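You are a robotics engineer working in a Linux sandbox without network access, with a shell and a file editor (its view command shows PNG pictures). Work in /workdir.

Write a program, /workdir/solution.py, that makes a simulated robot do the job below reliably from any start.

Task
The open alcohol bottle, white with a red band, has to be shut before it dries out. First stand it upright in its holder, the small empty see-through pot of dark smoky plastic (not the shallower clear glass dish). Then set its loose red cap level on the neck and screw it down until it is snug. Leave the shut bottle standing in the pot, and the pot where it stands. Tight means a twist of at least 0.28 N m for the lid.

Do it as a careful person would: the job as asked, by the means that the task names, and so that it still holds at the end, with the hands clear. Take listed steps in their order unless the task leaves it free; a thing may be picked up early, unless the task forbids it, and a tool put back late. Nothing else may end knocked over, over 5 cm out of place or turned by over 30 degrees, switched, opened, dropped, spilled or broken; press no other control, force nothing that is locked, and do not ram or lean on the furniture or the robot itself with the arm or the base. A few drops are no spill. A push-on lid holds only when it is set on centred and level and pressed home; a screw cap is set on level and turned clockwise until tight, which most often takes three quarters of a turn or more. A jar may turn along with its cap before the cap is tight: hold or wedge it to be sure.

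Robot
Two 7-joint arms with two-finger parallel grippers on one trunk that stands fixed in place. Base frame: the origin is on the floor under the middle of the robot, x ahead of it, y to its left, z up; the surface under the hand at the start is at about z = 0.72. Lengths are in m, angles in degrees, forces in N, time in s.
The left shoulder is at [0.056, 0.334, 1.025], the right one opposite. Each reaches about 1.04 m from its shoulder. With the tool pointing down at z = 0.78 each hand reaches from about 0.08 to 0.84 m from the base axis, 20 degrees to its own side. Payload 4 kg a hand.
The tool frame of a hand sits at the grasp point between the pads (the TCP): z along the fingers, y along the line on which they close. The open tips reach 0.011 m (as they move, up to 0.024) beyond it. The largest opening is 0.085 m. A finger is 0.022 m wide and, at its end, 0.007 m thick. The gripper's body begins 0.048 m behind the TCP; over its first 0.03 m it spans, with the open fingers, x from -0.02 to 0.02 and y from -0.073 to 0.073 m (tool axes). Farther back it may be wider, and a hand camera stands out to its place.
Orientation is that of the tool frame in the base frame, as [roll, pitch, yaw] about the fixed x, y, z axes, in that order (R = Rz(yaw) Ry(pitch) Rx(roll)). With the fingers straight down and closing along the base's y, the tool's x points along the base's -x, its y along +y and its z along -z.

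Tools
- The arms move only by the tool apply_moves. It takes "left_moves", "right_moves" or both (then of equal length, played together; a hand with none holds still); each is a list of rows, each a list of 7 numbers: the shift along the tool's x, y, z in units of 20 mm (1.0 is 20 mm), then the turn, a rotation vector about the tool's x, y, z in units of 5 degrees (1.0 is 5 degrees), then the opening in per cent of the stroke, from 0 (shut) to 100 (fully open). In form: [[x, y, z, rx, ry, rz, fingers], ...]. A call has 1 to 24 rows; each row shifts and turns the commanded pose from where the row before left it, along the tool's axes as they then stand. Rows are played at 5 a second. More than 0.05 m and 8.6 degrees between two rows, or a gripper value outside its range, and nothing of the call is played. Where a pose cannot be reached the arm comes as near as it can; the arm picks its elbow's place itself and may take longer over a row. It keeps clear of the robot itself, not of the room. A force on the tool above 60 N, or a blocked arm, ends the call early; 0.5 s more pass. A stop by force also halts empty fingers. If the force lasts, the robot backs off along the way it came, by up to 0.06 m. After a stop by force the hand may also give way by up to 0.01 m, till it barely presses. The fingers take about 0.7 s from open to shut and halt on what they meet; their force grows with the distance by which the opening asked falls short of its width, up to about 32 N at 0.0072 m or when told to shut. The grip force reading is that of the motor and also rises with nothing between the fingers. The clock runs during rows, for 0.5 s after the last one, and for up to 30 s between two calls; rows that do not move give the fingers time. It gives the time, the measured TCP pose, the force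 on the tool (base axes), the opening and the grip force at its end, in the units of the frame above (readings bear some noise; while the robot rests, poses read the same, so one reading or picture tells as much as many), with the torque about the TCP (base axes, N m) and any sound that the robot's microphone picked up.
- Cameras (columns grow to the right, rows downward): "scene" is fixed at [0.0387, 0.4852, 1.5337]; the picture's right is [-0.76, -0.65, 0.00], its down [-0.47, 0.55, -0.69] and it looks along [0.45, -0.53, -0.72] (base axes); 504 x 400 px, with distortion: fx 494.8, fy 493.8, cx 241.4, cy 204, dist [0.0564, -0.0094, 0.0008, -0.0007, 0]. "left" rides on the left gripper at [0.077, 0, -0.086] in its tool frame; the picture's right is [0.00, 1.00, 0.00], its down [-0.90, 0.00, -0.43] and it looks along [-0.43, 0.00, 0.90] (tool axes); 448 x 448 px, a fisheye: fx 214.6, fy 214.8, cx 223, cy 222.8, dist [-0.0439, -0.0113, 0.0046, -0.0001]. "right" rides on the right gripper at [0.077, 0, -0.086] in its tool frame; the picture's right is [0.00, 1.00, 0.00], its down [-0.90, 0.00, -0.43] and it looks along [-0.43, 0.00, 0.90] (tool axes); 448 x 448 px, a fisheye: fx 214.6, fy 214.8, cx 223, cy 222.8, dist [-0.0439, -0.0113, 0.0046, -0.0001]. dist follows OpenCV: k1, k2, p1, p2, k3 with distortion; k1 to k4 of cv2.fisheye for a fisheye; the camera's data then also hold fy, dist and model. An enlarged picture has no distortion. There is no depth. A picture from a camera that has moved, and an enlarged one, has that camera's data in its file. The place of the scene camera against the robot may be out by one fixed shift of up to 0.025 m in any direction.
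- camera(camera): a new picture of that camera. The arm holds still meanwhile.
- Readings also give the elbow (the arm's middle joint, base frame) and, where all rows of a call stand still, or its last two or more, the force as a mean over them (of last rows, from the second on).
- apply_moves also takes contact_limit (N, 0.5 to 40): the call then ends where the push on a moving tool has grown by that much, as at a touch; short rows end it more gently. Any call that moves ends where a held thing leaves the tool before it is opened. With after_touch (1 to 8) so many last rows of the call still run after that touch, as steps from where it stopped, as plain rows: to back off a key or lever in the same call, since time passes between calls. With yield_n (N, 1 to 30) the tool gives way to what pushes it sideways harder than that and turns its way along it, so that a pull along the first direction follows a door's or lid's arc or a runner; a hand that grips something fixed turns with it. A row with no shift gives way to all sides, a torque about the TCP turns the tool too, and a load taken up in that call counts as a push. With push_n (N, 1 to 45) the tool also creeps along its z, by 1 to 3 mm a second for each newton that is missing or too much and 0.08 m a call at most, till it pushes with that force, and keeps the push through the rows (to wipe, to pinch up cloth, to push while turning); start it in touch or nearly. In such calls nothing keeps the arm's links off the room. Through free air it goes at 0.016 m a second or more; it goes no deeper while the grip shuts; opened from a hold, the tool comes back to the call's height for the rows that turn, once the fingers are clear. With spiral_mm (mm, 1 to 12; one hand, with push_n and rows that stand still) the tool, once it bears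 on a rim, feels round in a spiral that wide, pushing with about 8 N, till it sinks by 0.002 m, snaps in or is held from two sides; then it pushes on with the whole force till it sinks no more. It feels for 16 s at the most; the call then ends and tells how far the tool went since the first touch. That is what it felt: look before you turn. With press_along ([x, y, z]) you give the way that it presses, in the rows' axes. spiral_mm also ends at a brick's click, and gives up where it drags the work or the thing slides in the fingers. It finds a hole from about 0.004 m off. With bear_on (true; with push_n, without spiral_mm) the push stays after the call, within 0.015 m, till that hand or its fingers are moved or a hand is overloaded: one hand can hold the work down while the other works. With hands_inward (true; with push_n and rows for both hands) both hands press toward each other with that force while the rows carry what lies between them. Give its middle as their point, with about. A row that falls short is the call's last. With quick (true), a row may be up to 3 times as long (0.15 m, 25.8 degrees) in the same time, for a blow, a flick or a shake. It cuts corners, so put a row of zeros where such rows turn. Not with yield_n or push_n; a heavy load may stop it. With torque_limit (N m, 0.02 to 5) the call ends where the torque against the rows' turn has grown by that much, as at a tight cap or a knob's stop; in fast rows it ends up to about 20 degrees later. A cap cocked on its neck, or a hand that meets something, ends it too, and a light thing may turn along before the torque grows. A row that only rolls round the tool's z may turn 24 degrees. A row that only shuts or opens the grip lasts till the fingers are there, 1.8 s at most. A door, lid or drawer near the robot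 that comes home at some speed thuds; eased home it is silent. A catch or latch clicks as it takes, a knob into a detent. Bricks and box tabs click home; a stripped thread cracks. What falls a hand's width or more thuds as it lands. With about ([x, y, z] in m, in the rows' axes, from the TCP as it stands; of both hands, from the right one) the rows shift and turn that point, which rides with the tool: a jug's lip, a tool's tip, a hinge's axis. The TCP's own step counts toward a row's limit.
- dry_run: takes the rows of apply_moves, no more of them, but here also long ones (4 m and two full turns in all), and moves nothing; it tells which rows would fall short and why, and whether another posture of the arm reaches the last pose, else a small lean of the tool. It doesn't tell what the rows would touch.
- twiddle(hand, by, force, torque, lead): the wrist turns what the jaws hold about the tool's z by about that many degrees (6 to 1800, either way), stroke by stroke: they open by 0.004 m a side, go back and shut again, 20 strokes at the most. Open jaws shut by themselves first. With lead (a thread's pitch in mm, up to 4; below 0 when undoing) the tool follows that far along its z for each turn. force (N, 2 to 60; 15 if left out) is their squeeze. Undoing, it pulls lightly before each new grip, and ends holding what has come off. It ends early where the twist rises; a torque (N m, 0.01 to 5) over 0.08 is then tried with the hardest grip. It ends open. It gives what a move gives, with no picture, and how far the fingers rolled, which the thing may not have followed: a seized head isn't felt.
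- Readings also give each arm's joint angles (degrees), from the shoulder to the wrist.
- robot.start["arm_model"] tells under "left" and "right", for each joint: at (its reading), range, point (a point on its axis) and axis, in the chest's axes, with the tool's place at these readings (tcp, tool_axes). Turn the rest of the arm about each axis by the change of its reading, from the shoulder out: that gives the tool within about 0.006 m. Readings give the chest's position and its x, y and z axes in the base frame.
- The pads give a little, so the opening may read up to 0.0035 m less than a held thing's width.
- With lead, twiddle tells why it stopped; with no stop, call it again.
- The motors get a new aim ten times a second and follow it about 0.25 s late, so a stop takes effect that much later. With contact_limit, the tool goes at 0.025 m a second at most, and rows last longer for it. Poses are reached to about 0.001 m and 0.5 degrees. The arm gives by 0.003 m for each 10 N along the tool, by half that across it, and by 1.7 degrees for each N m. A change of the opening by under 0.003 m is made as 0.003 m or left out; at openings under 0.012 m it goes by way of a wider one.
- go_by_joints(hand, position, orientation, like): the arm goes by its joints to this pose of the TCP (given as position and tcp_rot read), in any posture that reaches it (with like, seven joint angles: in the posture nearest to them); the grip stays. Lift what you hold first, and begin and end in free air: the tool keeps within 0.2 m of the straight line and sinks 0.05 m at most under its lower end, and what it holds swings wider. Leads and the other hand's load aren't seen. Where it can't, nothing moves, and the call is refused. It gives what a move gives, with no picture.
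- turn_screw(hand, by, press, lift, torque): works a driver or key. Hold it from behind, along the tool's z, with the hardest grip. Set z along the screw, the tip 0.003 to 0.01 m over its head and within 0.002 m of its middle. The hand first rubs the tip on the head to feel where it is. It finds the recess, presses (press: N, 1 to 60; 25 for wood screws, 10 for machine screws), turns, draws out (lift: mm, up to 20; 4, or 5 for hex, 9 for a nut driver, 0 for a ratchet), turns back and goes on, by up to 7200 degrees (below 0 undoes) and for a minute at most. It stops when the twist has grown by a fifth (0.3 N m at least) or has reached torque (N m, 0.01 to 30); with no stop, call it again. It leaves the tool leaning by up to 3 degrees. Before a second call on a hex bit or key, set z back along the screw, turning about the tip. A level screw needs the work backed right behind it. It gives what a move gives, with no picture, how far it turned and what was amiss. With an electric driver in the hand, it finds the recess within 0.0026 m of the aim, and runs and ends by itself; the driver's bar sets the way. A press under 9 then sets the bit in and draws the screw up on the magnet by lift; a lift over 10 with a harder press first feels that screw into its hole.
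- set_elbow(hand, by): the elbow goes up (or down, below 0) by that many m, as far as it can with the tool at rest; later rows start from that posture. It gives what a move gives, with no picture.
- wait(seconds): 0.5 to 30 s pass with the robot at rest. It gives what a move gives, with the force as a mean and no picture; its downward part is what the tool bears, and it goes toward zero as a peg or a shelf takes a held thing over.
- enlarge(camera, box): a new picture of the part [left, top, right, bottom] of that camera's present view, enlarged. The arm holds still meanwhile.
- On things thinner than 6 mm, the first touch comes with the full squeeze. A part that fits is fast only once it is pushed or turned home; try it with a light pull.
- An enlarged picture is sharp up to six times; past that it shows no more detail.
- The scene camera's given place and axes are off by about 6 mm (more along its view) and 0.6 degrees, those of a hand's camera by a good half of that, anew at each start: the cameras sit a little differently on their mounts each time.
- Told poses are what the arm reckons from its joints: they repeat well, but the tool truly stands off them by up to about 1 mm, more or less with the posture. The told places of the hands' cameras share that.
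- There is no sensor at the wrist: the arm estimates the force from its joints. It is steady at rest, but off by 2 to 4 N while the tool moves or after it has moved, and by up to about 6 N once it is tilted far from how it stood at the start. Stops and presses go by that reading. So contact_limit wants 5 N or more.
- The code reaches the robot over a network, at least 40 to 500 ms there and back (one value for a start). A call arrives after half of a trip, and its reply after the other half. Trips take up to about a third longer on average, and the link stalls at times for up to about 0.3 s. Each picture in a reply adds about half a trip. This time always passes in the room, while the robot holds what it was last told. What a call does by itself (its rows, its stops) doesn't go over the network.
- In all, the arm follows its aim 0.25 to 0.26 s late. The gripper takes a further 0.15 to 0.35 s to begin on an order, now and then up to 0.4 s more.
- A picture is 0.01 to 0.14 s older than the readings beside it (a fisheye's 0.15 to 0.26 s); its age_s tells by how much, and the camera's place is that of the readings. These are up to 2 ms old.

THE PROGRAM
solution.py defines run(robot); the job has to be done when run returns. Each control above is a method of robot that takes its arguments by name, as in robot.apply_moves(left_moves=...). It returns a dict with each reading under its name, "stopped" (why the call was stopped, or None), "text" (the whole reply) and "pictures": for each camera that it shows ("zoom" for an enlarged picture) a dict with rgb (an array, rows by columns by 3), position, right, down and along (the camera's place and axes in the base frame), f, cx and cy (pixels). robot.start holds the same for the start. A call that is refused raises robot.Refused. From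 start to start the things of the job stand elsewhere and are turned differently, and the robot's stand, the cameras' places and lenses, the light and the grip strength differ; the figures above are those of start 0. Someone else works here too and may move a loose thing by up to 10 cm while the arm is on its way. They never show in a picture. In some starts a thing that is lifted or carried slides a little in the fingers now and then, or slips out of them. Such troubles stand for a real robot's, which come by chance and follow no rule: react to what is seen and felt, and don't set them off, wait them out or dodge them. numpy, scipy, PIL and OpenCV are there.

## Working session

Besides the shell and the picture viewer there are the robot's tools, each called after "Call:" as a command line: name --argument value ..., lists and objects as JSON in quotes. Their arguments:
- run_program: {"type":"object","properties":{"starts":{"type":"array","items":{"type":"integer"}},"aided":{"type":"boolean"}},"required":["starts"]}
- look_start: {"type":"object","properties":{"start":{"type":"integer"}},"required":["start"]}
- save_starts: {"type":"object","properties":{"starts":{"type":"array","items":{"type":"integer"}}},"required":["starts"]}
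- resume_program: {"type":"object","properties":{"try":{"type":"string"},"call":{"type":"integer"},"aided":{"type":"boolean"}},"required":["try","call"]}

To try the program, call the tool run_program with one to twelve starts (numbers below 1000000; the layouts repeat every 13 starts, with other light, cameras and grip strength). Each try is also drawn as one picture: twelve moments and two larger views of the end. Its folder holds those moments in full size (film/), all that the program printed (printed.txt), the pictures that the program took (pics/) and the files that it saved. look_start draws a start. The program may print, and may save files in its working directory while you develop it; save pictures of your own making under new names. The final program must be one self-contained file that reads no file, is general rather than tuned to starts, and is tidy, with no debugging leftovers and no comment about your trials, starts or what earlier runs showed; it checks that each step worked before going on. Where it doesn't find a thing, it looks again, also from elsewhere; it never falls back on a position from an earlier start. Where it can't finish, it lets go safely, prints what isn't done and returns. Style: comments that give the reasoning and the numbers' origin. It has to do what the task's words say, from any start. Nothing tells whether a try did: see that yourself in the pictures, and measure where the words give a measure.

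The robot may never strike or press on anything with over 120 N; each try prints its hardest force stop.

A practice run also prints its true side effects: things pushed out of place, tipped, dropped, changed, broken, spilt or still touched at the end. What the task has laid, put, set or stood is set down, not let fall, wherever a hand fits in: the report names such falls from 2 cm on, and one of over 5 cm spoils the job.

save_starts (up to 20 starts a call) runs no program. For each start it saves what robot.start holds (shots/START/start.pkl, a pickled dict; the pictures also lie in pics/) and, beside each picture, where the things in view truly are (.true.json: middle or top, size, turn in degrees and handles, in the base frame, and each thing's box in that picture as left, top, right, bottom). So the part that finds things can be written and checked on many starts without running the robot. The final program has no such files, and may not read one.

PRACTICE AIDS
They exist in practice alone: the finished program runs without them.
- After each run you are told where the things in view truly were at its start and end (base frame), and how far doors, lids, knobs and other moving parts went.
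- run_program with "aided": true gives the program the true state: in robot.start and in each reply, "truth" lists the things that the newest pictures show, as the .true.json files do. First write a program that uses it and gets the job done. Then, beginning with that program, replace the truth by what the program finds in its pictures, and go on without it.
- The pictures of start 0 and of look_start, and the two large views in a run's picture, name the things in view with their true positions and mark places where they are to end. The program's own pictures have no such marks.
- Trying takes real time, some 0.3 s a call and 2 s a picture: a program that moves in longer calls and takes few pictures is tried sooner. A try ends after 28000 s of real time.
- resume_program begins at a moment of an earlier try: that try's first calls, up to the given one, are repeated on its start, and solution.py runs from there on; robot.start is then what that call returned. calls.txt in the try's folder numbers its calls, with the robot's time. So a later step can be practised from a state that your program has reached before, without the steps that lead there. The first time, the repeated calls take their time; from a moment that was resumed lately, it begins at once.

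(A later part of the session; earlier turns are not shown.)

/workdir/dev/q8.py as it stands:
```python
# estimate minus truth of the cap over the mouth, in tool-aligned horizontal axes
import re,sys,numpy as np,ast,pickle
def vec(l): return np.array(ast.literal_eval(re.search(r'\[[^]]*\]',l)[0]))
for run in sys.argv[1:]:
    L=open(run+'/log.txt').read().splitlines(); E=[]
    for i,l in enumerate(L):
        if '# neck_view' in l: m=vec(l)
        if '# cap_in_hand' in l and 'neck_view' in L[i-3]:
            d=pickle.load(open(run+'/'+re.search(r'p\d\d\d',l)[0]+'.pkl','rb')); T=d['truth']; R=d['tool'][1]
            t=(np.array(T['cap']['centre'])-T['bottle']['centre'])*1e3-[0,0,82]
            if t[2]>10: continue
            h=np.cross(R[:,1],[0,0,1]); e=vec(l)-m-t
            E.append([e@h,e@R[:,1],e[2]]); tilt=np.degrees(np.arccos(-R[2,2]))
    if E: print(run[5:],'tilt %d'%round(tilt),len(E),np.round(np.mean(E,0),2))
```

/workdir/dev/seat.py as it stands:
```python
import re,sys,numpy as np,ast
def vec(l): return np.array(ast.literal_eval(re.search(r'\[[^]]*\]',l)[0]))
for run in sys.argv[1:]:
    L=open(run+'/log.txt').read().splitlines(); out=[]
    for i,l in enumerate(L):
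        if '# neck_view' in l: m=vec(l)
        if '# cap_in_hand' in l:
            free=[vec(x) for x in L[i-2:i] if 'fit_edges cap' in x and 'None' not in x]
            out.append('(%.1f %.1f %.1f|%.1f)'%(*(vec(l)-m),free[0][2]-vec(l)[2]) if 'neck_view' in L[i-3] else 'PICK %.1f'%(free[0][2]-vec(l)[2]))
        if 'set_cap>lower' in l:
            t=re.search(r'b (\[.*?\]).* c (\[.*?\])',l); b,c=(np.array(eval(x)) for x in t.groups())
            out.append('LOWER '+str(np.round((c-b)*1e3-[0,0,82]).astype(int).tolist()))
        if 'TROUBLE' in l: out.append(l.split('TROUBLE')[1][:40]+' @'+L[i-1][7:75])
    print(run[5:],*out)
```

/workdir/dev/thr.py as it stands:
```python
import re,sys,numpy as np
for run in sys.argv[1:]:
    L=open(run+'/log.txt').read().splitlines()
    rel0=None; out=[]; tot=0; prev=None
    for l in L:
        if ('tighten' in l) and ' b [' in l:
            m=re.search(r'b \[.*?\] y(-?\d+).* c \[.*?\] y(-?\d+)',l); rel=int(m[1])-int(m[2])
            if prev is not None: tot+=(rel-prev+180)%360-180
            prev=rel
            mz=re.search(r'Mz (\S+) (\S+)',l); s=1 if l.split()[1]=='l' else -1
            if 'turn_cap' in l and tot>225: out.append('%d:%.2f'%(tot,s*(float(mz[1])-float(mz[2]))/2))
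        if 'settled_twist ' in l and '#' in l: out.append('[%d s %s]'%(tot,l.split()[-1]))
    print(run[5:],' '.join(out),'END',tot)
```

Call:
run_program --starts '[30,31,32,33,34,35,36,37,38,39,40,41]' --aided true

```text
start 30: the program ran to its end; ended at 304 s after 188 calls; force stops 0; side effects: none; picture: runs/024_start30/film.png
truly, at the start (base frame, m): alcohol bottle middle [0.31, 0.02, 0.794], turned 39.0 degrees; dark jar top [0.433, 0.148, 0.724], turned 40.0 degrees; lid middle [0.524, -0.165, 0.863], turned -90.0 degrees; smoky plastic pot middle [0.433, 0.148, 0.745], turned 40.0 degrees; distilled water bottle middle [0.524, -0.165, 0.794], turned -90.0 degrees; board scrubbing brush middle [0.552, 0.155, 0.728], turned 90.0 degrees; lid middle [0.42, -0.17, 0.728], turned 90.0 degrees; yellow power board middle [0.636, 0.222, 0.753], turned 97.0 degrees; glass dish middle [0.582, -0.015, 0.737], turned 90.0 degrees; red parts tray middle [0.539, -0.295, 0.729], turned 90.0 degrees; disc thermostat middle [0.514, -0.405, 0.729], turned 90.0 degrees; blue tape roll middle [0.713, 0.286, 0.735], turned 90.0 degrees; flux paste box middle [0.744, 0.151, 0.735], turned 138.0 degrees
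truly, at the end (base frame, m): alcohol bottle middle [0.433, 0.146, 0.798], turned 36.0 degrees; lid middle [0.433, 0.146, 0.867], turned 178.0 degrees; smoky plastic pot middle [0.433, 0.148, 0.745], turned 40.0 degrees; board scrubbing brush middle [0.552, 0.155, 0.728], turned 90.0 degrees; lid middle [0.524, -0.165, 0.863], turned -90.0 degrees; glass dish middle [0.582, -0.015, 0.737], turned 90.0 degrees; distilled water bottle middle [0.524, -0.165, 0.794], turned -90.0 degrees; yellow power board middle [0.636, 0.222, 0.753], turned 97.0 degrees; cement resistor middle [0.531, -0.532, 0.728], turned 90.0 degrees; grey AA cell middle [0.506, -0.468, 0.731], turned 90.0 degrees; blue AA cell middle [0.534, -0.468, 0.731], turned 90.0 degrees; brown ceramic fuse middle [0.558, -0.54, 0.727], turned 90.0 degrees; grey parts tray middle [0.539, -0.47, 0.729], turned 90.0 degrees; white ceramic fuse middle [0.578, -0.54, 0.727], turned 90.0 degrees; nine volt battery middle [0.571, -0.468, 0.733], turned 90.0 degrees; disc thermostat middle [0.514, -0.405, 0.729], turned 90.0 degrees
truly, parts that move: temperature dial turns from -120 (shut) to 120 (open) degrees: -120 at the start, -120 to -120 on the way, -120 at the end; soldering station switch turns from -11 (shut) to 11 (open) degrees: -11 at the start, -11 to -11 on the way, -11 at the end; wire clip jaw turns from 0 (shut) to 26 (open) degrees: -0 at the start, -0 to -0 on the way, -0 at the end
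The cap is tight, at a twist of about 0.54 N m.
Done: the shut bottle stands in its pot.

start 31: the program ran to its end; ended at 263 s after 180 calls; force stops 0; side effects: none; picture: runs/024_start31/film.png
truly, at the start (base frame, m): alcohol bottle middle [0.383, -0.092, 0.794], turned -144.0 degrees; dark jar top [0.476, 0.381, 0.724], turned 80.0 degrees; lid middle [0.598, -0.115, 0.863], turned -90.0 degrees; distilled water bottle middle [0.598, -0.115, 0.794], turned -90.0 degrees; smoky plastic pot middle [0.476, 0.381, 0.745], turned 80.0 degrees; board scrubbing brush middle [0.602, 0.205, 0.728], turned 90.0 degrees; lid middle [0.47, -0.12, 0.728], turned 90.0 degrees; red parts tray middle [0.613, -0.245, 0.729], turned 90.0 degrees; yellow power board middle [0.686, 0.272, 0.753], turned 97.0 degrees; disc thermostat middle [0.588, -0.355, 0.729], turned 90.0 degrees; blue spare relay middle [0.641, -0.355, 0.732], turned 90.0 degrees; glass dish middle [0.632, 0.035, 0.737], turned 90.0 degrees; grey AA cell middle [0.58, -0.418, 0.731], turned 90.0 degrees; blue AA cell middle [0.608, -0.418, 0.731], turned 90.0 degrees; grey parts tray middle [0.613, -0.42, 0.729], turned 90.0 degrees; nine volt battery middle [0.645, -0.418, 0.733], turned 90.0 degrees
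truly, at the end (base frame, m): alcohol bottle middle [0.476, 0.38, 0.798], turned -91.0 degrees; lid middle [0.476, 0.38, 0.867], turned 167.0 degrees; smoky plastic pot middle [0.476, 0.381, 0.745], turned 80.0 degrees; board scrubbing brush middle [0.602, 0.205, 0.728], turned 90.0 degrees; yellow power board middle [0.686, 0.272, 0.753], turned 97.0 degrees; scorched short fuse middle [0.658, 0.208, 0.728], turned 97.0 degrees; blue tape roll middle [0.763, 0.336, 0.735], turned 90.0 degrees; rectifier diode middle [0.577, -0.482, 0.726], turned 90.0 degrees; glass dish middle [0.632, 0.035, 0.737], turned 90.0 degrees; cement resistor middle [0.605, -0.482, 0.728], turned 90.0 degrees; flux paste box middle [0.794, 0.201, 0.735], turned 138.0 degrees; grey AA cell middle [0.58, -0.418, 0.731], turned 90.0 degrees; pink knob middle [0.57, 0.64, 0.728], turned 90.0 degrees; open tin of tip tinner middle [0.675, 0.59, 0.726], turned 90.0 degrees; dusting brush middle [0.859, 0.285, 0.793], turned -107.0 degrees; brown ceramic fuse middle [0.632, -0.49, 0.727], turned 90.0 degrees
truly, parts that move: wire clip jaw turns from 0 (shut) to 26 (open) degrees: -0 at the start, -0 to -0 on the way, -0 at the end; temperature dial turns from -120 (shut) to 120 (open) degrees: -120 at the start, -120 to -120 on the way, -120 at the end; soldering station switch turns from -11 (shut) to 11 (open) degrees: -11 at the start, -11 to -11 on the way, -11 at the end
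The cap is tight, at a twist of about 0.72 N m.
Done: the shut bottle stands in its pot.

start 32: the program ran to its end; ended at 339 s after 206 calls; force stops 0; side effects: none; picture: runs/024_start32/film.png
truly, at the start (base frame, m): alcohol bottle middle [0.326, 0.116, 0.794], turned -99.0 degrees; dark jar top [0.458, 0.198, 0.724], turned 21.0 degrees; lid middle [0.528, -0.115, 0.863], turned -90.0 degrees; distilled water bottle middle [0.528, -0.115, 0.794], turned -90.0 degrees; lid middle [0.42, -0.12, 0.728], turned 90.0 degrees; red parts tray middle [0.543, -0.245, 0.729], turned 90.0 degrees; glass dish middle [0.582, 0.035, 0.737], turned 90.0 degrees; smoky plastic pot middle [0.458, 0.198, 0.745], turned 21.0 degrees; transistor packet middle [0.791, -0.046, 0.752], turned 110.0 degrees; blue spare relay middle [0.571, -0.355, 0.732], turned 90.0 degrees; disc thermostat middle [0.518, -0.355, 0.729], turned 90.0 degrees; yellow power board middle [0.636, 0.272, 0.753], turned 97.0 degrees; white parts tub middle [0.787, -0.046, 0.75], turned 90.0 degrees; board scrubbing brush middle [0.552, 0.205, 0.728], turned 90.0 degrees; black plastic bracket middle [0.793, -0.134, 0.733], turned 94.0 degrees; wire clip jaw middle [0.722, 0.085, 0.726], turned to -0.0 degrees (shut 0.0, open 26.0)
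truly, at the end (base frame, m): alcohol bottle middle [0.46, 0.198, 0.798], turned 175.0 degrees; dark jar top [0.458, 0.198, 0.724], turned 21.0 degrees; lid middle [0.46, 0.198, 0.867], turned -175.0 degrees; smoky plastic pot middle [0.458, 0.198, 0.745], turned 21.0 degrees; board scrubbing brush middle [0.552, 0.205, 0.728], turned 90.0 degrees; yellow power board middle [0.636, 0.272, 0.753], turned 97.0 degrees; scorched short fuse middle [0.608, 0.208, 0.728], turned 97.0 degrees; glass dish middle [0.582, 0.035, 0.737], turned 90.0 degrees; blue tape roll middle [0.713, 0.336, 0.735], turned 90.0 degrees; cement resistor middle [0.535, -0.482, 0.728], turned 90.0 degrees; flux paste box middle [0.744, 0.201, 0.735], turned 138.0 degrees; grey AA cell middle [0.51, -0.418, 0.731], turned 90.0 degrees; brown ceramic fuse middle [0.562, -0.49, 0.727], turned 90.0 degrees; blue AA cell middle [0.538, -0.418, 0.731], turned 90.0 degrees; lid middle [0.528, -0.115, 0.863], turned -90.0 degrees; white ceramic fuse middle [0.582, -0.49, 0.727], turned 90.0 degrees
truly, parts that move: wire clip jaw turns from 0 (shut) to 26 (open) degrees: -0 at the start, -0 to -0 on the way, -0 at the end; sixth board button slides from 0 (shut) to 1 (open) mm: -0 at the start, -0 to -0 on the way, -0 at the end
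Setback: what the left hand held has slipped out of its grip.
Setback: what the left hand held has slipped out of its grip.
The cap is tight, at a twist of about 0.46 N m.
Done: the shut bottle stands in its pot.

start 33: the program ran to its end; ended at 238 s after 181 calls; force stops 0; side effects: none; picture: runs/024_start33/film.png
truly, at the start (base frame, m): alcohol bottle middle [0.527, 0.043, 0.794], turned 154.0 degrees; dark jar top [0.532, 0.334, 0.724], turned -37.0 degrees; lid middle [0.635, -0.021, 0.863], turned -90.0 degrees; lid middle [0.47, -0.07, 0.728], turned 90.0 degrees; distilled water bottle middle [0.635, -0.021, 0.794], turned -90.0 degrees; smoky plastic pot middle [0.532, 0.334, 0.745], turned -37.0 degrees; red parts tray middle [0.65, -0.151, 0.729], turned 90.0 degrees; disc thermostat middle [0.625, -0.261, 0.729], turned 90.0 degrees; board scrubbing brush middle [0.602, 0.255, 0.728], turned 90.0 degrees; glass dish middle [0.632, 0.085, 0.737], turned 90.0 degrees; grey AA cell middle [0.617, -0.324, 0.731], turned 90.0 degrees; blue spare relay middle [0.677, -0.261, 0.732], turned 90.0 degrees; blue AA cell middle [0.645, -0.324, 0.731], turned 90.0 degrees
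truly, at the end (base frame, m): alcohol bottle middle [0.532, 0.333, 0.798], turned -178.0 degrees; lid middle [0.532, 0.333, 0.867], turned 176.0 degrees; smoky plastic pot middle [0.532, 0.334, 0.745], turned -37.0 degrees; board scrubbing brush middle [0.602, 0.255, 0.728], turned 90.0 degrees; scorched short fuse middle [0.658, 0.258, 0.728], turned 96.0 degrees; yellow power board middle [0.686, 0.322, 0.753], turned 96.0 degrees; glass dish middle [0.632, 0.085, 0.737], turned 90.0 degrees; lid middle [0.635, -0.021, 0.863], turned -90.0 degrees; blue tape roll middle [0.764, 0.386, 0.735], turned 90.0 degrees; flux paste box middle [0.794, 0.251, 0.735], turned 138.0 degrees; distilled water bottle middle [0.635, -0.021, 0.794], turned -90.0 degrees; wire clip jaw middle [0.772, 0.135, 0.726], turned to -0.0 degrees (shut 0.0, open 26.0); green wire clip middle [0.772, 0.135, 0.723], turned 60.0 degrees; dusting brush middle [0.859, 0.335, 0.793], turned -107.0 degrees; potting crumb middle [0.875, 0.23, 0.722], turned -120.0 degrees; potting crumb middle [0.874, 0.196, 0.721], turned 90.0 degrees
truly, parts that move: wire clip jaw turns from 0 (shut) to 26 (open) degrees: -0 at the start, -0 to -0 on the way, -0 at the end
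The cap is tight, at a twist of about 0.46 N m.
Done: the shut bottle stands in its pot.

start 34: the program ran to its end; ended at 238 s after 184 calls; force stops 0; side effects: none; picture: runs/024_start34/film.png
truly, at the start (base frame, m): alcohol bottle middle [0.425, 0.073, 0.794], turned -160.0 degrees; dark jar top [0.321, 0.132, 0.724], turned 53.0 degrees; lid middle [0.471, -0.065, 0.863], turned -90.0 degrees; distilled water bottle middle [0.471, -0.065, 0.794], turned -90.0 degrees; red parts tray middle [0.486, -0.195, 0.729], turned 90.0 degrees; yellow power board middle [0.586, 0.322, 0.753], turned 96.0 degrees; blue spare relay middle [0.513, -0.305, 0.732], turned 90.0 degrees; board scrubbing brush middle [0.502, 0.255, 0.728], turned 90.0 degrees; new short pink fuse middle [0.486, -0.305, 0.727], turned 90.0 degrees; disc thermostat middle [0.461, -0.305, 0.729], turned 90.0 degrees; lid middle [0.37, -0.07, 0.728], turned 90.0 degrees; nine volt battery middle [0.518, -0.368, 0.733], turned 90.0 degrees; blue AA cell middle [0.481, -0.368, 0.731], turned 90.0 degrees; grey AA cell middle [0.453, -0.368, 0.731], turned 90.0 degrees; blue tape roll middle [0.664, 0.386, 0.735], turned 90.0 degrees; grey parts tray middle [0.486, -0.37, 0.729], turned 90.0 degrees
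truly, at the end (base frame, m): alcohol bottle middle [0.32, 0.132, 0.798], turned -148.0 degrees; lid middle [0.32, 0.132, 0.867], turned -175.0 degrees; smoky plastic pot middle [0.321, 0.132, 0.745], turned 53.0 degrees; lid middle [0.471, -0.065, 0.863], turned -90.0 degrees; distilled water bottle middle [0.471, -0.065, 0.794], turned -90.0 degrees; glass dish middle [0.532, 0.085, 0.737], turned 90.0 degrees; rectifier diode middle [0.45, -0.432, 0.726], turned 90.0 degrees; cement resistor middle [0.478, -0.432, 0.728], turned 90.0 degrees; brown ceramic fuse middle [0.505, -0.44, 0.727], turned 90.0 degrees; board scrubbing brush middle [0.502, 0.255, 0.728], turned 90.0 degrees; white ceramic fuse middle [0.525, -0.44, 0.727], turned 90.0 degrees; grey AA cell middle [0.453, -0.368, 0.731], turned 90.0 degrees; blue AA cell middle [0.481, -0.368, 0.731], turned 90.0 degrees; grey parts tray middle [0.486, -0.37, 0.729], turned 90.0 degrees; nine volt battery middle [0.518, -0.368, 0.733], turned 90.0 degrees; disc thermostat middle [0.461, -0.305, 0.729], turned 90.0 degrees
truly, parts that move: wire clip jaw turns from 0 (shut) to 26 (open) degrees: -0 at the start, -0 to -0 on the way, -0 at the end; temperature dial turns from -120 (shut) to 120 (open) degrees: -120 at the start, -120 to -120 on the way, -120 at the end
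The cap is tight, at a twist of about 0.44 N m.
Done: the shut bottle stands in its pot.

start 35: the program ran to its end; ended at 232 s after 192 calls; force stops 0; side effects: none; picture: runs/024_start35/film.png
truly, at the start (base frame, m): alcohol bottle middle [0.495, -0.045, 0.794], turned 155.0 degrees; dark jar top [0.426, 0.246, 0.724], turned -68.0 degrees; smoky plastic pot middle [0.426, 0.246, 0.745], turned -68.0 degrees; board scrubbing brush middle [0.552, 0.205, 0.728], turned 90.0 degrees; yellow power board middle [0.636, 0.272, 0.753], turned 96.0 degrees; lid middle [0.585, -0.065, 0.863], turned -90.0 degrees; glass dish middle [0.582, 0.035, 0.737], turned 90.0 degrees; blue tape roll middle [0.714, 0.336, 0.735], turned 90.0 degrees; flux paste box middle [0.744, 0.201, 0.735], turned 138.0 degrees; lid middle [0.42, -0.12, 0.728], turned 90.0 degrees; distilled water bottle middle [0.585, -0.065, 0.794], turned -90.0 degrees; dusting brush middle [0.809, 0.285, 0.793], turned -107.0 degrees; wire clip jaw middle [0.722, 0.085, 0.726], turned to -0.0 degrees (shut 0.0, open 26.0); disc thermostat middle [0.575, -0.305, 0.729], turned 90.0 degrees; red parts tray middle [0.6, -0.195, 0.729], turned 90.0 degrees; new short pink fuse middle [0.6, -0.305, 0.727], turned 90.0 degrees
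truly, at the end (base frame, m): alcohol bottle middle [0.426, 0.245, 0.798], turned -133.0 degrees; lid middle [0.426, 0.245, 0.867], turned 170.0 degrees; smoky plastic pot middle [0.426, 0.246, 0.745], turned -69.0 degrees; board scrubbing brush middle [0.552, 0.205, 0.728], turned 90.0 degrees; lid middle [0.585, -0.065, 0.863], turned -90.0 degrees; glass dish middle [0.582, 0.035, 0.737], turned 90.0 degrees; yellow power board middle [0.636, 0.272, 0.753], turned 96.0 degrees; distilled water bottle middle [0.585, -0.065, 0.794], turned -90.0 degrees; rectifier diode middle [0.564, -0.432, 0.726], turned 90.0 degrees; flux paste box middle [0.744, 0.201, 0.735], turned 138.0 degrees; wire clip jaw middle [0.722, 0.085, 0.726], turned to -0.0 degrees (shut 0.0, open 26.0); green wire clip middle [0.722, 0.085, 0.723], turned 60.0 degrees; blue tape roll middle [0.714, 0.336, 0.735], turned 90.0 degrees; cement resistor middle [0.592, -0.432, 0.728], turned 90.0 degrees; grey AA cell middle [0.567, -0.368, 0.731], turned 90.0 degrees; brown ceramic fuse middle [0.619, -0.44, 0.727], turned 90.0 degrees
truly, parts that move: wire clip jaw turns from 0 (shut) to 26 (open) degrees: -0 at the start, -0 to -0 on the way, -0 at the end
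The cap is tight, at a twist of about 0.72 N m.
Done: the shut bottle stands in its pot.

start 36: the program ran to its end; ended at 269 s after 175 calls; force stops 0; side effects: none; picture: runs/024_start36/film.png
truly, at the start (base frame, m): alcohol bottle middle [0.441, 0.131, 0.794], turned -131.0 degrees; dark jar top [0.412, 0.433, 0.724], turned -28.0 degrees; lid middle [0.549, -0.065, 0.863], turned -90.0 degrees; smoky plastic pot middle [0.412, 0.433, 0.745], turned -28.0 degrees; yellow power board middle [0.686, 0.322, 0.753], turned 96.0 degrees; distilled water bottle middle [0.549, -0.065, 0.794], turned -90.0 degrees; lid middle [0.47, -0.07, 0.728], turned 90.0 degrees; pink knob middle [0.57, 0.65, 0.728], turned 90.0 degrees; blue tape roll middle [0.764, 0.386, 0.735], turned 90.0 degrees; board scrubbing brush middle [0.602, 0.255, 0.728], turned 90.0 degrees; scorched short fuse middle [0.658, 0.258, 0.728], turned 96.0 degrees; open tin of tip tinner middle [0.675, 0.64, 0.726], turned 90.0 degrees; pink knob middle [0.57, 0.69, 0.728], turned 90.0 degrees; cellulose tip sponge middle [0.76, 0.595, 0.731]; steel sponge dish middle [0.76, 0.595, 0.728], turned 90.0 degrees; soldering iron middle [0.722, 0.705, 0.765], turned -180.0 degrees
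truly, at the end (base frame, m): alcohol bottle middle [0.409, 0.436, 0.798], turned -87.0 degrees; lid middle [0.409, 0.436, 0.867], turned -134.0 degrees; smoky plastic pot middle [0.41, 0.434, 0.745], turned -28.0 degrees; board scrubbing brush middle [0.602, 0.255, 0.728], turned 90.0 degrees; yellow power board middle [0.686, 0.322, 0.753], turned 96.0 degrees; scorched short fuse middle [0.658, 0.258, 0.728], turned 96.0 degrees; rectifier diode middle [0.528, -0.432, 0.726], turned 90.0 degrees; cement resistor middle [0.556, -0.432, 0.728], turned 90.0 degrees; pink knob middle [0.57, 0.65, 0.728], turned 90.0 degrees; brown ceramic fuse middle [0.583, -0.44, 0.727], turned 90.0 degrees; grey AA cell middle [0.531, -0.368, 0.731], turned 90.0 degrees; blue tape roll middle [0.764, 0.386, 0.735], turned 90.0 degrees; white ceramic fuse middle [0.603, -0.44, 0.727], turned 90.0 degrees; blue AA cell middle [0.559, -0.368, 0.731], turned 90.0 degrees; grey parts tray middle [0.564, -0.37, 0.729], turned 90.0 degrees; glass dish middle [0.632, 0.085, 0.737], turned 90.0 degrees
truly, parts that move: wire clip jaw turns from 0 (shut) to 26 (open) degrees: -0 at the start, -0 to -0 on the way, -0 at the end; temperature dial turns from -120 (shut) to 120 (open) degrees: -120 at the start, -120 to -120 on the way, -120 at the end
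The cap is tight, at a twist of about 0.57 N m.
Done: the shut bottle stands in its pot.

start 37: the program ran to its end; ended at 256 s after 187 calls; force stops 0; side effects: none; picture: runs/024_start37/film.png
truly, at the start (base frame, m): alcohol bottle middle [0.587, 0.005, 0.794], turned -170.0 degrees; dark jar top [0.408, 0.079, 0.724], turned 167.0 degrees; lid middle [0.635, -0.094, 0.863], turned -90.0 degrees; distilled water bottle middle [0.635, -0.094, 0.794], turned -90.0 degrees; board scrubbing brush middle [0.602, 0.255, 0.728], turned 90.0 degrees; lid middle [0.47, -0.07, 0.728], turned 90.0 degrees; disc thermostat middle [0.625, -0.334, 0.729], turned 90.0 degrees; red parts tray middle [0.65, -0.224, 0.729], turned 90.0 degrees; smoky plastic pot middle [0.408, 0.079, 0.745], turned 167.0 degrees; new short pink fuse middle [0.65, -0.334, 0.727], turned 90.0 degrees; scorched short fuse middle [0.658, 0.258, 0.728], turned 97.0 degrees; grey AA cell middle [0.617, -0.397, 0.731], turned 90.0 degrees; blue spare relay middle [0.678, -0.334, 0.732], turned 90.0 degrees; yellow power board middle [0.686, 0.322, 0.753], turned 97.0 degrees; glass dish middle [0.632, 0.085, 0.737], turned 90.0 degrees; blue AA cell middle [0.645, -0.397, 0.731], turned 90.0 degrees
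truly, at the end (base frame, m): alcohol bottle middle [0.409, 0.078, 0.798], turned -68.0 degrees; lid middle [0.409, 0.078, 0.867], turned 177.0 degrees; smoky plastic pot middle [0.408, 0.079, 0.745], turned 167.0 degrees; lid middle [0.635, -0.094, 0.863], turned -90.0 degrees; distilled water bottle middle [0.635, -0.094, 0.794], turned -90.0 degrees; glass dish middle [0.632, 0.085, 0.737], turned 90.0 degrees; board scrubbing brush middle [0.602, 0.255, 0.728], turned 90.0 degrees; rectifier diode middle [0.614, -0.461, 0.726], turned 90.0 degrees; cement resistor middle [0.642, -0.461, 0.728], turned 90.0 degrees; grey AA cell middle [0.617, -0.397, 0.731], turned 90.0 degrees
truly, parts that move: wire clip jaw turns from 0 (shut) to 26 (open) degrees: -0 at the start, -0 to -0 on the way, -0 at the end
The cap is tight, at a twist of about 0.56 N m.
Done: the shut bottle stands in its pot.

start 38: the program ran to its end; ended at 246 s after 203 calls; force stops 0; side effects: none; picture: runs/024_start38/film.png
truly, at the start (base frame, m): alcohol bottle middle [0.51, 0.044, 0.794], turned -55.0 degrees; dark jar top [0.45, 0.277, 0.724], turned 127.0 degrees; lid middle [0.635, -0.106, 0.863], turned -90.0 degrees; distilled water bottle middle [0.635, -0.106, 0.794], turned -90.0 degrees; lid middle [0.47, -0.17, 0.728], turned 90.0 degrees; glass dish middle [0.632, -0.015, 0.737], turned 90.0 degrees; red parts tray middle [0.65, -0.236, 0.729], turned 90.0 degrees; smoky plastic pot middle [0.45, 0.277, 0.745], turned 127.0 degrees; disc thermostat middle [0.625, -0.346, 0.729], turned 90.0 degrees; board scrubbing brush middle [0.602, 0.155, 0.728], turned 90.0 degrees; yellow power board middle [0.686, 0.222, 0.753], turned 97.0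 degrees; blue spare relay middle [0.678, -0.346, 0.732], turned 90.0 degrees; scorched short fuse middle [0.658, 0.158, 0.728], turned 97.0 degrees; grey AA cell middle [0.617, -0.409, 0.731], turned 90.0 degrees; blue AA cell middle [0.645, -0.409, 0.731], turned 90.0 degrees; grey parts tray middle [0.65, -0.411, 0.729], turned 90.0 degrees
truly, at the end (base frame, m): alcohol bottle middle [0.449, 0.279, 0.798], turned -168.0 degrees; lid middle [0.449, 0.279, 0.867], turned -177.0 degrees; smoky plastic pot middle [0.449, 0.278, 0.745], turned 127.0 degrees; yellow power board middle [0.686, 0.222, 0.753], turned 97.0 degrees; board scrubbing brush middle [0.602, 0.155, 0.728], turned 90.0 degrees; scorched short fuse middle [0.658, 0.158, 0.728], turned 97.0 degrees; blue tape roll middle [0.763, 0.286, 0.735], turned 90.0 degrees; pink knob middle [0.57, 0.55, 0.728], turned 90.0 degrees; flux paste box middle [0.794, 0.151, 0.735], turned 138.0 degrees; open tin of tip tinner middle [0.675, 0.54, 0.726], turned 90.0 degrees; pink knob middle [0.57, 0.59, 0.728], turned 90.0 degrees; glass dish middle [0.632, -0.015, 0.737], turned 90.0 degrees; cellulose tip sponge middle [0.76, 0.495, 0.731]; steel sponge dish middle [0.76, 0.495, 0.728], turned 90.0 degrees; lid middle [0.635, -0.106, 0.863], turned -90.0 degrees; rectifier diode middle [0.614, -0.473, 0.726], turned 90.0 degrees
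truly, parts that move: wire clip jaw turns from 0 (shut) to 26 (open) degrees: -0 at the start, -0 to -0 on the way, -0 at the end; temperature dial turns from -120 (shut) to 120 (open) degrees: -120 at the start, -120 to -120 on the way, -120 at the end
Setback: what the left hand held has slipped out of its grip.
The cap is tight, at a twist of about 0.92 N m.
Done: the shut bottle stands in its pot.

start 39: the program ran to its end; ended at 266 s after 187 calls; force stops 0; side effects: none; picture: runs/024_start39/film.png
truly, at the start (base frame, m): alcohol bottle middle [0.335, 0.121, 0.794], turned 101.0 degrees; dark jar top [0.463, 0.009, 0.724], turned -66.0 degrees; lid middle [0.484, -0.165, 0.863], turned -90.0 degrees; distilled water bottle middle [0.484, -0.165, 0.794], turned -90.0 degrees; lid middle [0.42, -0.17, 0.728], turned 90.0 degrees; red parts tray middle [0.499, -0.295, 0.729], turned 90.0 degrees; smoky plastic pot middle [0.463, 0.009, 0.745], turned -66.0 degrees; glass dish middle [0.582, -0.015, 0.737], turned 90.0 degrees; yellow power board middle [0.636, 0.222, 0.753], turned 97.0 degrees; disc thermostat middle [0.474, -0.405, 0.729], turned 90.0 degrees; board scrubbing brush middle [0.552, 0.155, 0.728], turned 90.0 degrees; blue spare relay middle [0.527, -0.405, 0.732], turned 90.0 degrees; blue tape roll middle [0.713, 0.286, 0.735], turned 90.0 degrees; grey AA cell middle [0.466, -0.468, 0.731], turned 90.0 degrees; blue AA cell middle [0.494, -0.468, 0.731], turned 90.0 degrees; pink knob middle [0.52, 0.55, 0.728], turned 90.0 degrees
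truly, at the end (base frame, m): alcohol bottle middle [0.464, 0.01, 0.798], turned 83.0 degrees; lid middle [0.464, 0.01, 0.867], turned -180.0 degrees; lid middle [0.484, -0.165, 0.863], turned -90.0 degrees; distilled water bottle middle [0.484, -0.165, 0.794], turned -90.0 degrees; smoky plastic pot middle [0.463, 0.009, 0.745], turned -66.0 degrees; glass dish middle [0.582, -0.015, 0.737], turned 90.0 degrees; board scrubbing brush middle [0.552, 0.155, 0.728], turned 90.0 degrees; cement resistor middle [0.491, -0.532, 0.728], turned 90.0 degrees; grey AA cell middle [0.466, -0.468, 0.731], turned 90.0 degrees; brown ceramic fuse middle [0.518, -0.54, 0.727], turned 90.0 degrees; blue AA cell middle [0.494, -0.468, 0.731], turned 90.0 degrees; white ceramic fuse middle [0.538, -0.54, 0.727], turned 90.0 degrees; grey parts tray middle [0.499, -0.47, 0.729], turned 90.0 degrees; scorched short fuse middle [0.608, 0.158, 0.728], turned 97.0 degrees; red parts tray middle [0.499, -0.295, 0.729], turned 90.0 degrees; nine volt battery middle [0.531, -0.468, 0.733], turned 90.0 degrees
truly, parts that move: temperature dial turns from -120 (shut) to 120 (open) degrees: -120 at the start, -120 to -120 on the way, -120 at the end; soldering station switch turns from -11 (shut) to 11 (open) degrees: -11 at the start, -11 to -11 on the way, -11 at the end; wire clip jaw turns from 0 (shut) to 26 (open) degrees: -0 at the start, -0 to -0 on the way, -0 at the end; sixth board button slides from 0 (shut) to 1 (open) mm: -0 at the start, -0 to -0 on the way, -0 at the end
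The cap is tight, at a twist of about 0.51 N m.
Done: the shut bottle stands in its pot.

start 40: the program ran to its end; ended at 393 s after 283 calls; force stops 0; side effects: none; picture: runs/024_start40/film.png
truly, at the start (base frame, m): alcohol bottle middle [0.547, 0.075, 0.794], turned -26.0 degrees; dark jar top [0.397, 0.134, 0.724], turned -156.0 degrees; lid middle [0.568, -0.065, 0.863], turned -90.0 degrees; distilled water bottle middle [0.568, -0.065, 0.794], turned -90.0 degrees; red parts tray middle [0.583, -0.195, 0.729], turned 90.0 degrees; lid middle [0.47, -0.07, 0.728], turned 90.0 degrees; disc thermostat middle [0.558, -0.305, 0.729], turned 90.0 degrees; blue spare relay middle [0.611, -0.305, 0.732], turned 90.0 degrees; grey AA cell middle [0.55, -0.368, 0.731], turned 90.0 degrees; smoky plastic pot middle [0.397, 0.134, 0.745], turned -156.0 degrees; blue AA cell middle [0.578, -0.368, 0.731], turned 90.0 degrees; board scrubbing brush middle [0.602, 0.255, 0.728], turned 90.0 degrees; grey parts tray middle [0.583, -0.37, 0.729], turned 90.0 degrees; nine volt battery middle [0.615, -0.368, 0.733], turned 90.0 degrees; scorched short fuse middle [0.658, 0.258, 0.728], turned 97.0 degrees; yellow power board middle [0.686, 0.322, 0.753], turned 97.0 degrees
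truly, at the end (base frame, m): alcohol bottle middle [0.395, 0.134, 0.798], turned 110.0 degrees; lid middle [0.395, 0.134, 0.867], turned -157.0 degrees; smoky plastic pot middle [0.396, 0.134, 0.745], turned -156.0 degrees; lid middle [0.568, -0.065, 0.863], turned -90.0 degrees; distilled water bottle middle [0.568, -0.065, 0.794], turned -90.0 degrees; glass dish middle [0.632, 0.085, 0.737], turned 90.0 degrees; board scrubbing brush middle [0.602, 0.255, 0.728], turned 90.0 degrees; scorched short fuse middle [0.658, 0.258, 0.728], turned 97.0 degrees; yellow power board middle [0.686, 0.322, 0.753], turned 97.0 degrees; rectifier diode middle [0.547, -0.432, 0.726], turned 90.0 degrees; wire clip jaw middle [0.772, 0.135, 0.726], turned to -0.0 degrees (shut 0.0, open 26.0); green wire clip middle [0.772, 0.135, 0.723], turned 60.0 degrees; cement resistor middle [0.575, -0.432, 0.728], turned 90.0 degrees; brown ceramic fuse middle [0.602, -0.44, 0.727], turned 90.0 degrees; grey AA cell middle [0.55, -0.368, 0.731], turned 90.0 degrees; flux paste box middle [0.794, 0.251, 0.735], turned 138.0 degrees
truly, parts that move: wire clip jaw turns from 0 (shut) to 26 (open) degrees: -0 at the start, -0 to -0 on the way, -0 at the end; sixth board button slides from 0 (shut) to 1 (open) mm: -0 at the start, -0 to -0 on the way, -0 at the end
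Setback: the bottle met something on its way into the pot.
Setback: what the right hand held has slipped out of its grip.
Setback: the right arm fell short of a pose.
Setback: what the right hand held has slipped out of its grip.
The cap is tight, at a twist of about 0.68 N m.
Done: the shut bottle stands in its pot.

start 41: the program ran to its end; ended at 217 s after 167 calls; force stops 0; side effects: none; picture: runs/024_start41/film.png
truly, at the start (base frame, m): alcohol bottle middle [0.475, -0.216, 0.794], turned -35.0 degrees; dark jar top [0.452, 0.279, 0.724], turned 126.0 degrees; lid middle [0.635, -0.115, 0.863], turned -90.0 degrees; glass dish middle [0.632, 0.085, 0.737], turned 90.0 degrees; distilled water bottle middle [0.635, -0.115, 0.794], turned -90.0 degrees; disc thermostat middle [0.625, -0.355, 0.729], turned 90.0 degrees; grey AA cell middle [0.617, -0.418, 0.731], turned 90.0 degrees; lid middle [0.47, -0.07, 0.728], turned 90.0 degrees; new short pink fuse middle [0.65, -0.355, 0.727], turned 90.0 degrees; board scrubbing brush middle [0.602, 0.255, 0.728], turned 90.0 degrees; blue AA cell middle [0.645, -0.418, 0.731], turned 90.0 degrees; blue spare relay middle [0.678, -0.355, 0.732], turned 90.0 degrees; red parts tray middle [0.65, -0.245, 0.729], turned 90.0 degrees; grey parts tray middle [0.65, -0.42, 0.729], turned 90.0 degrees; smoky plastic pot middle [0.452, 0.279, 0.745], turned 126.0 degrees; nine volt battery middle [0.682, -0.418, 0.733], turned 90.0 degrees
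truly, at the end (base frame, m): alcohol bottle middle [0.452, 0.279, 0.798], turned -49.0 degrees; lid middle [0.452, 0.279, 0.867], turned -173.0 degrees; smoky plastic pot middle [0.452, 0.279, 0.745], turned 126.0 degrees; board scrubbing brush middle [0.602, 0.255, 0.728], turned 90.0 degrees; glass dish middle [0.632, 0.085, 0.737], turned 90.0 degrees; yellow power board middle [0.686, 0.322, 0.753], turned 97.0 degrees; lid middle [0.635, -0.115, 0.863], turned -90.0 degrees; rectifier diode middle [0.614, -0.482, 0.726], turned 90.0 degrees; wire clip jaw middle [0.772, 0.135, 0.726], turned to -0.0 degrees (shut 0.0, open 26.0); green wire clip middle [0.772, 0.135, 0.723], turned 60.0 degrees; flux paste box middle [0.794, 0.251, 0.735], turned 138.0 degrees; distilled water bottle middle [0.635, -0.115, 0.794], turned -90.0 degrees; cement resistor middle [0.642, -0.482, 0.728], turned 90.0 degrees; grey AA cell middle [0.617, -0.418, 0.731], turned 90.0 degrees; blue tape roll middle [0.763, 0.386, 0.735], turned 90.0 degrees
truly, parts that move: wire clip jaw turns from 0 (shut) to 26 (open) degrees: -0 at the start, -0 to -0 on the way, -0 at the end; sixth board button slides from 0 (shut) to 1 (open) mm: -0 at the start, -0 to -0 on the way, -0 at the end
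The cap is tight, at a twist of about 0.67 N m.
Done: the shut bottle stands in its pot.
```

```bash
cd /workdir; python3 dev/seat.py runs/024_*; python3 dev/thr.py runs/024_* | sed 's/.* END/END/' | tr '\n' ' '; python3 dev/q8.py runs/024_*
```

```text
024_start30 PICK -1.2 (-1.4 -0.1 26.7|-1.5) (0.0 -0.8 4.8|-1.5) (-0.6 0.2 4.7|-1.3) LOWER [0, 0, -10]
024_start31 PICK -1.0 (1.8 -0.6 26.9|-1.2) (0.0 -0.4 5.0|-1.1) LOWER [0, 0, -10]
024_start32  ('what the left hand held has slipped o @l stand_bottle>move [0.3269, 0.1164, 0.865] yaw -84.3 F [0.6, -1.0,  PICK -1.9  ('what the left hand held has slipped o @l set_cap>carry_cap>move [0.4435, 0.0637, 0.7854] yaw 54.7 F [0.2, - PICK -1.7 (0.7 -2.1 27.5|-1.7) (-1.2 -0.3 5.2|-2.0) (0.8 -0.9 5.4|-2.0) (-0.6 -0.1 4.3|-1.8) LOWER [-1, 0, -10]
024_start33 PICK -0.4 (-0.2 -2.0 26.4|-0.3) (0.3 0.2 4.7|-0.2) (0.4 0.3 4.6|-0.2) LOWER [0, 0, -10]
024_start34 PICK -2.2 (0.9 2.1 25.5|-1.9) (1.7 0.4 5.2|-1.7) (-0.8 1.5 5.3|-2.3) (0.7 -0.2 5.3|-1.9) (1.0 -0.1 5.3|-2.1) LOWER [0, 0, -10]
024_start35 PICK -0.9 (1.4 -0.8 25.3|-0.6) (0.4 -0.4 5.3|-0.7) LOWER [1, 0, 0] LOWER [1, 0, 0] (1.6 -0.2 5.1|-1.7) (-0.6 -0.3 4.8|-1.4) (0.3 -0.9 4.7|-1.2) LOWER [0, 0, -10]
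024_start36 PICK -1.1 (0.2 3.2 24.3|-0.7) (-0.2 -0.3 4.8|-0.7) LOWER [0, -1, -10]
024_start37 PICK -2.6 (1.5 1.8 27.0|-2.3) (0.5 1.7 5.1|-2.5) (0.9 -1.0 4.8|-2.4) (0.1 0.4 4.8|-2.4) LOWER [-1, 1, -10]
024_start38 PICK -0.1  ('what the left hand held has slipped o @l set_cap>carry_cap>move [0.5124, -0.136, 0.7855] yaw 69.4 F [0.4, - PICK 0.2 (-1.4 -1.9 25.6|-0.4) (0.5 -0.1 5.0|-0.4) (0.3 0.7 5.0|-0.4) LOWER [0, -1, -10]
024_start39 PICK -0.6 (4.9 -1.0 23.6|-0.5) (-0.4 0.2 5.1|-0.7) LOWER [0, 0, -10]
024_start40  ('the bottle met something on its way i @r stand_bottle>lower>move [0.3967, 0.135, 0.8331] yaw -80.4 F [0.8,   ('what the right hand held has slipped  @r stand_bottle>move [0.5486, 0.0769, 0.8625] yaw 145.2 F [0.3, 1.1,   ('the right arm fell short of a pose',) @r clear_hands>put_down>rise>move [0.549, 0.0771, 0.9795] yaw 145.3 F PICK -1.4  ('what the right hand held has slipped  @r set_cap>carry_cap>move [0.4156, -0.0291, 0.7855] yaw 139.8 F [0.9, PICK -2.0 (0.1 -1.0 27.9|-2.4) (-0.6 -0.9 5.0|-2.4) (1.8 -0.5 5.2|-2.5) (-1.4 -0.3 4.8|-2.0) (1.4 -0.8 4.9|-2.4) LOWER [-1, 0, -10]
024_start41 PICK -0.9 (-0.1 1.4 26.7|-1.6) (0.9 0.5 5.4|-2.1) (0.3 -0.8 4.2|-1.7) LOWER [0, 0, -10]
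END 270 END 270 END 269 END 269 END 270 END 270 END 270 END 270 END 270 END 269 END 270 END 270 024_start30 tilt 0 2 [-0.37  0.73 -0.25]
024_start31 tilt 0 1 [-0.32  0.23  0.  ]
024_start32 tilt 0 3 [-0.3  -0.46  0.3 ]
024_start33 tilt 0 2 [-0.07 -0.42 -0.35]
024_start34 tilt 0 4 [-1.1   0.13  0.28]
024_start35 tilt 0 4 [-0.52 -0.47 -0.27]
024_start36 tilt 15 1 [-0.36  0.03 -0.2 ]
024_start37 tilt 0 3 [-0.35 -0.21 -0.1 ]
024_start38 tilt 15 2 [0.03 0.45 0.  ]
024_start39 tilt 15 1 [-0.48 -0.76  0.1 ]
024_start40 tilt 0 4 [-0.67 -0.19 -0.02]
024_start41 tilt 0 2 [-0.26 -0.64  0.3 ]
```

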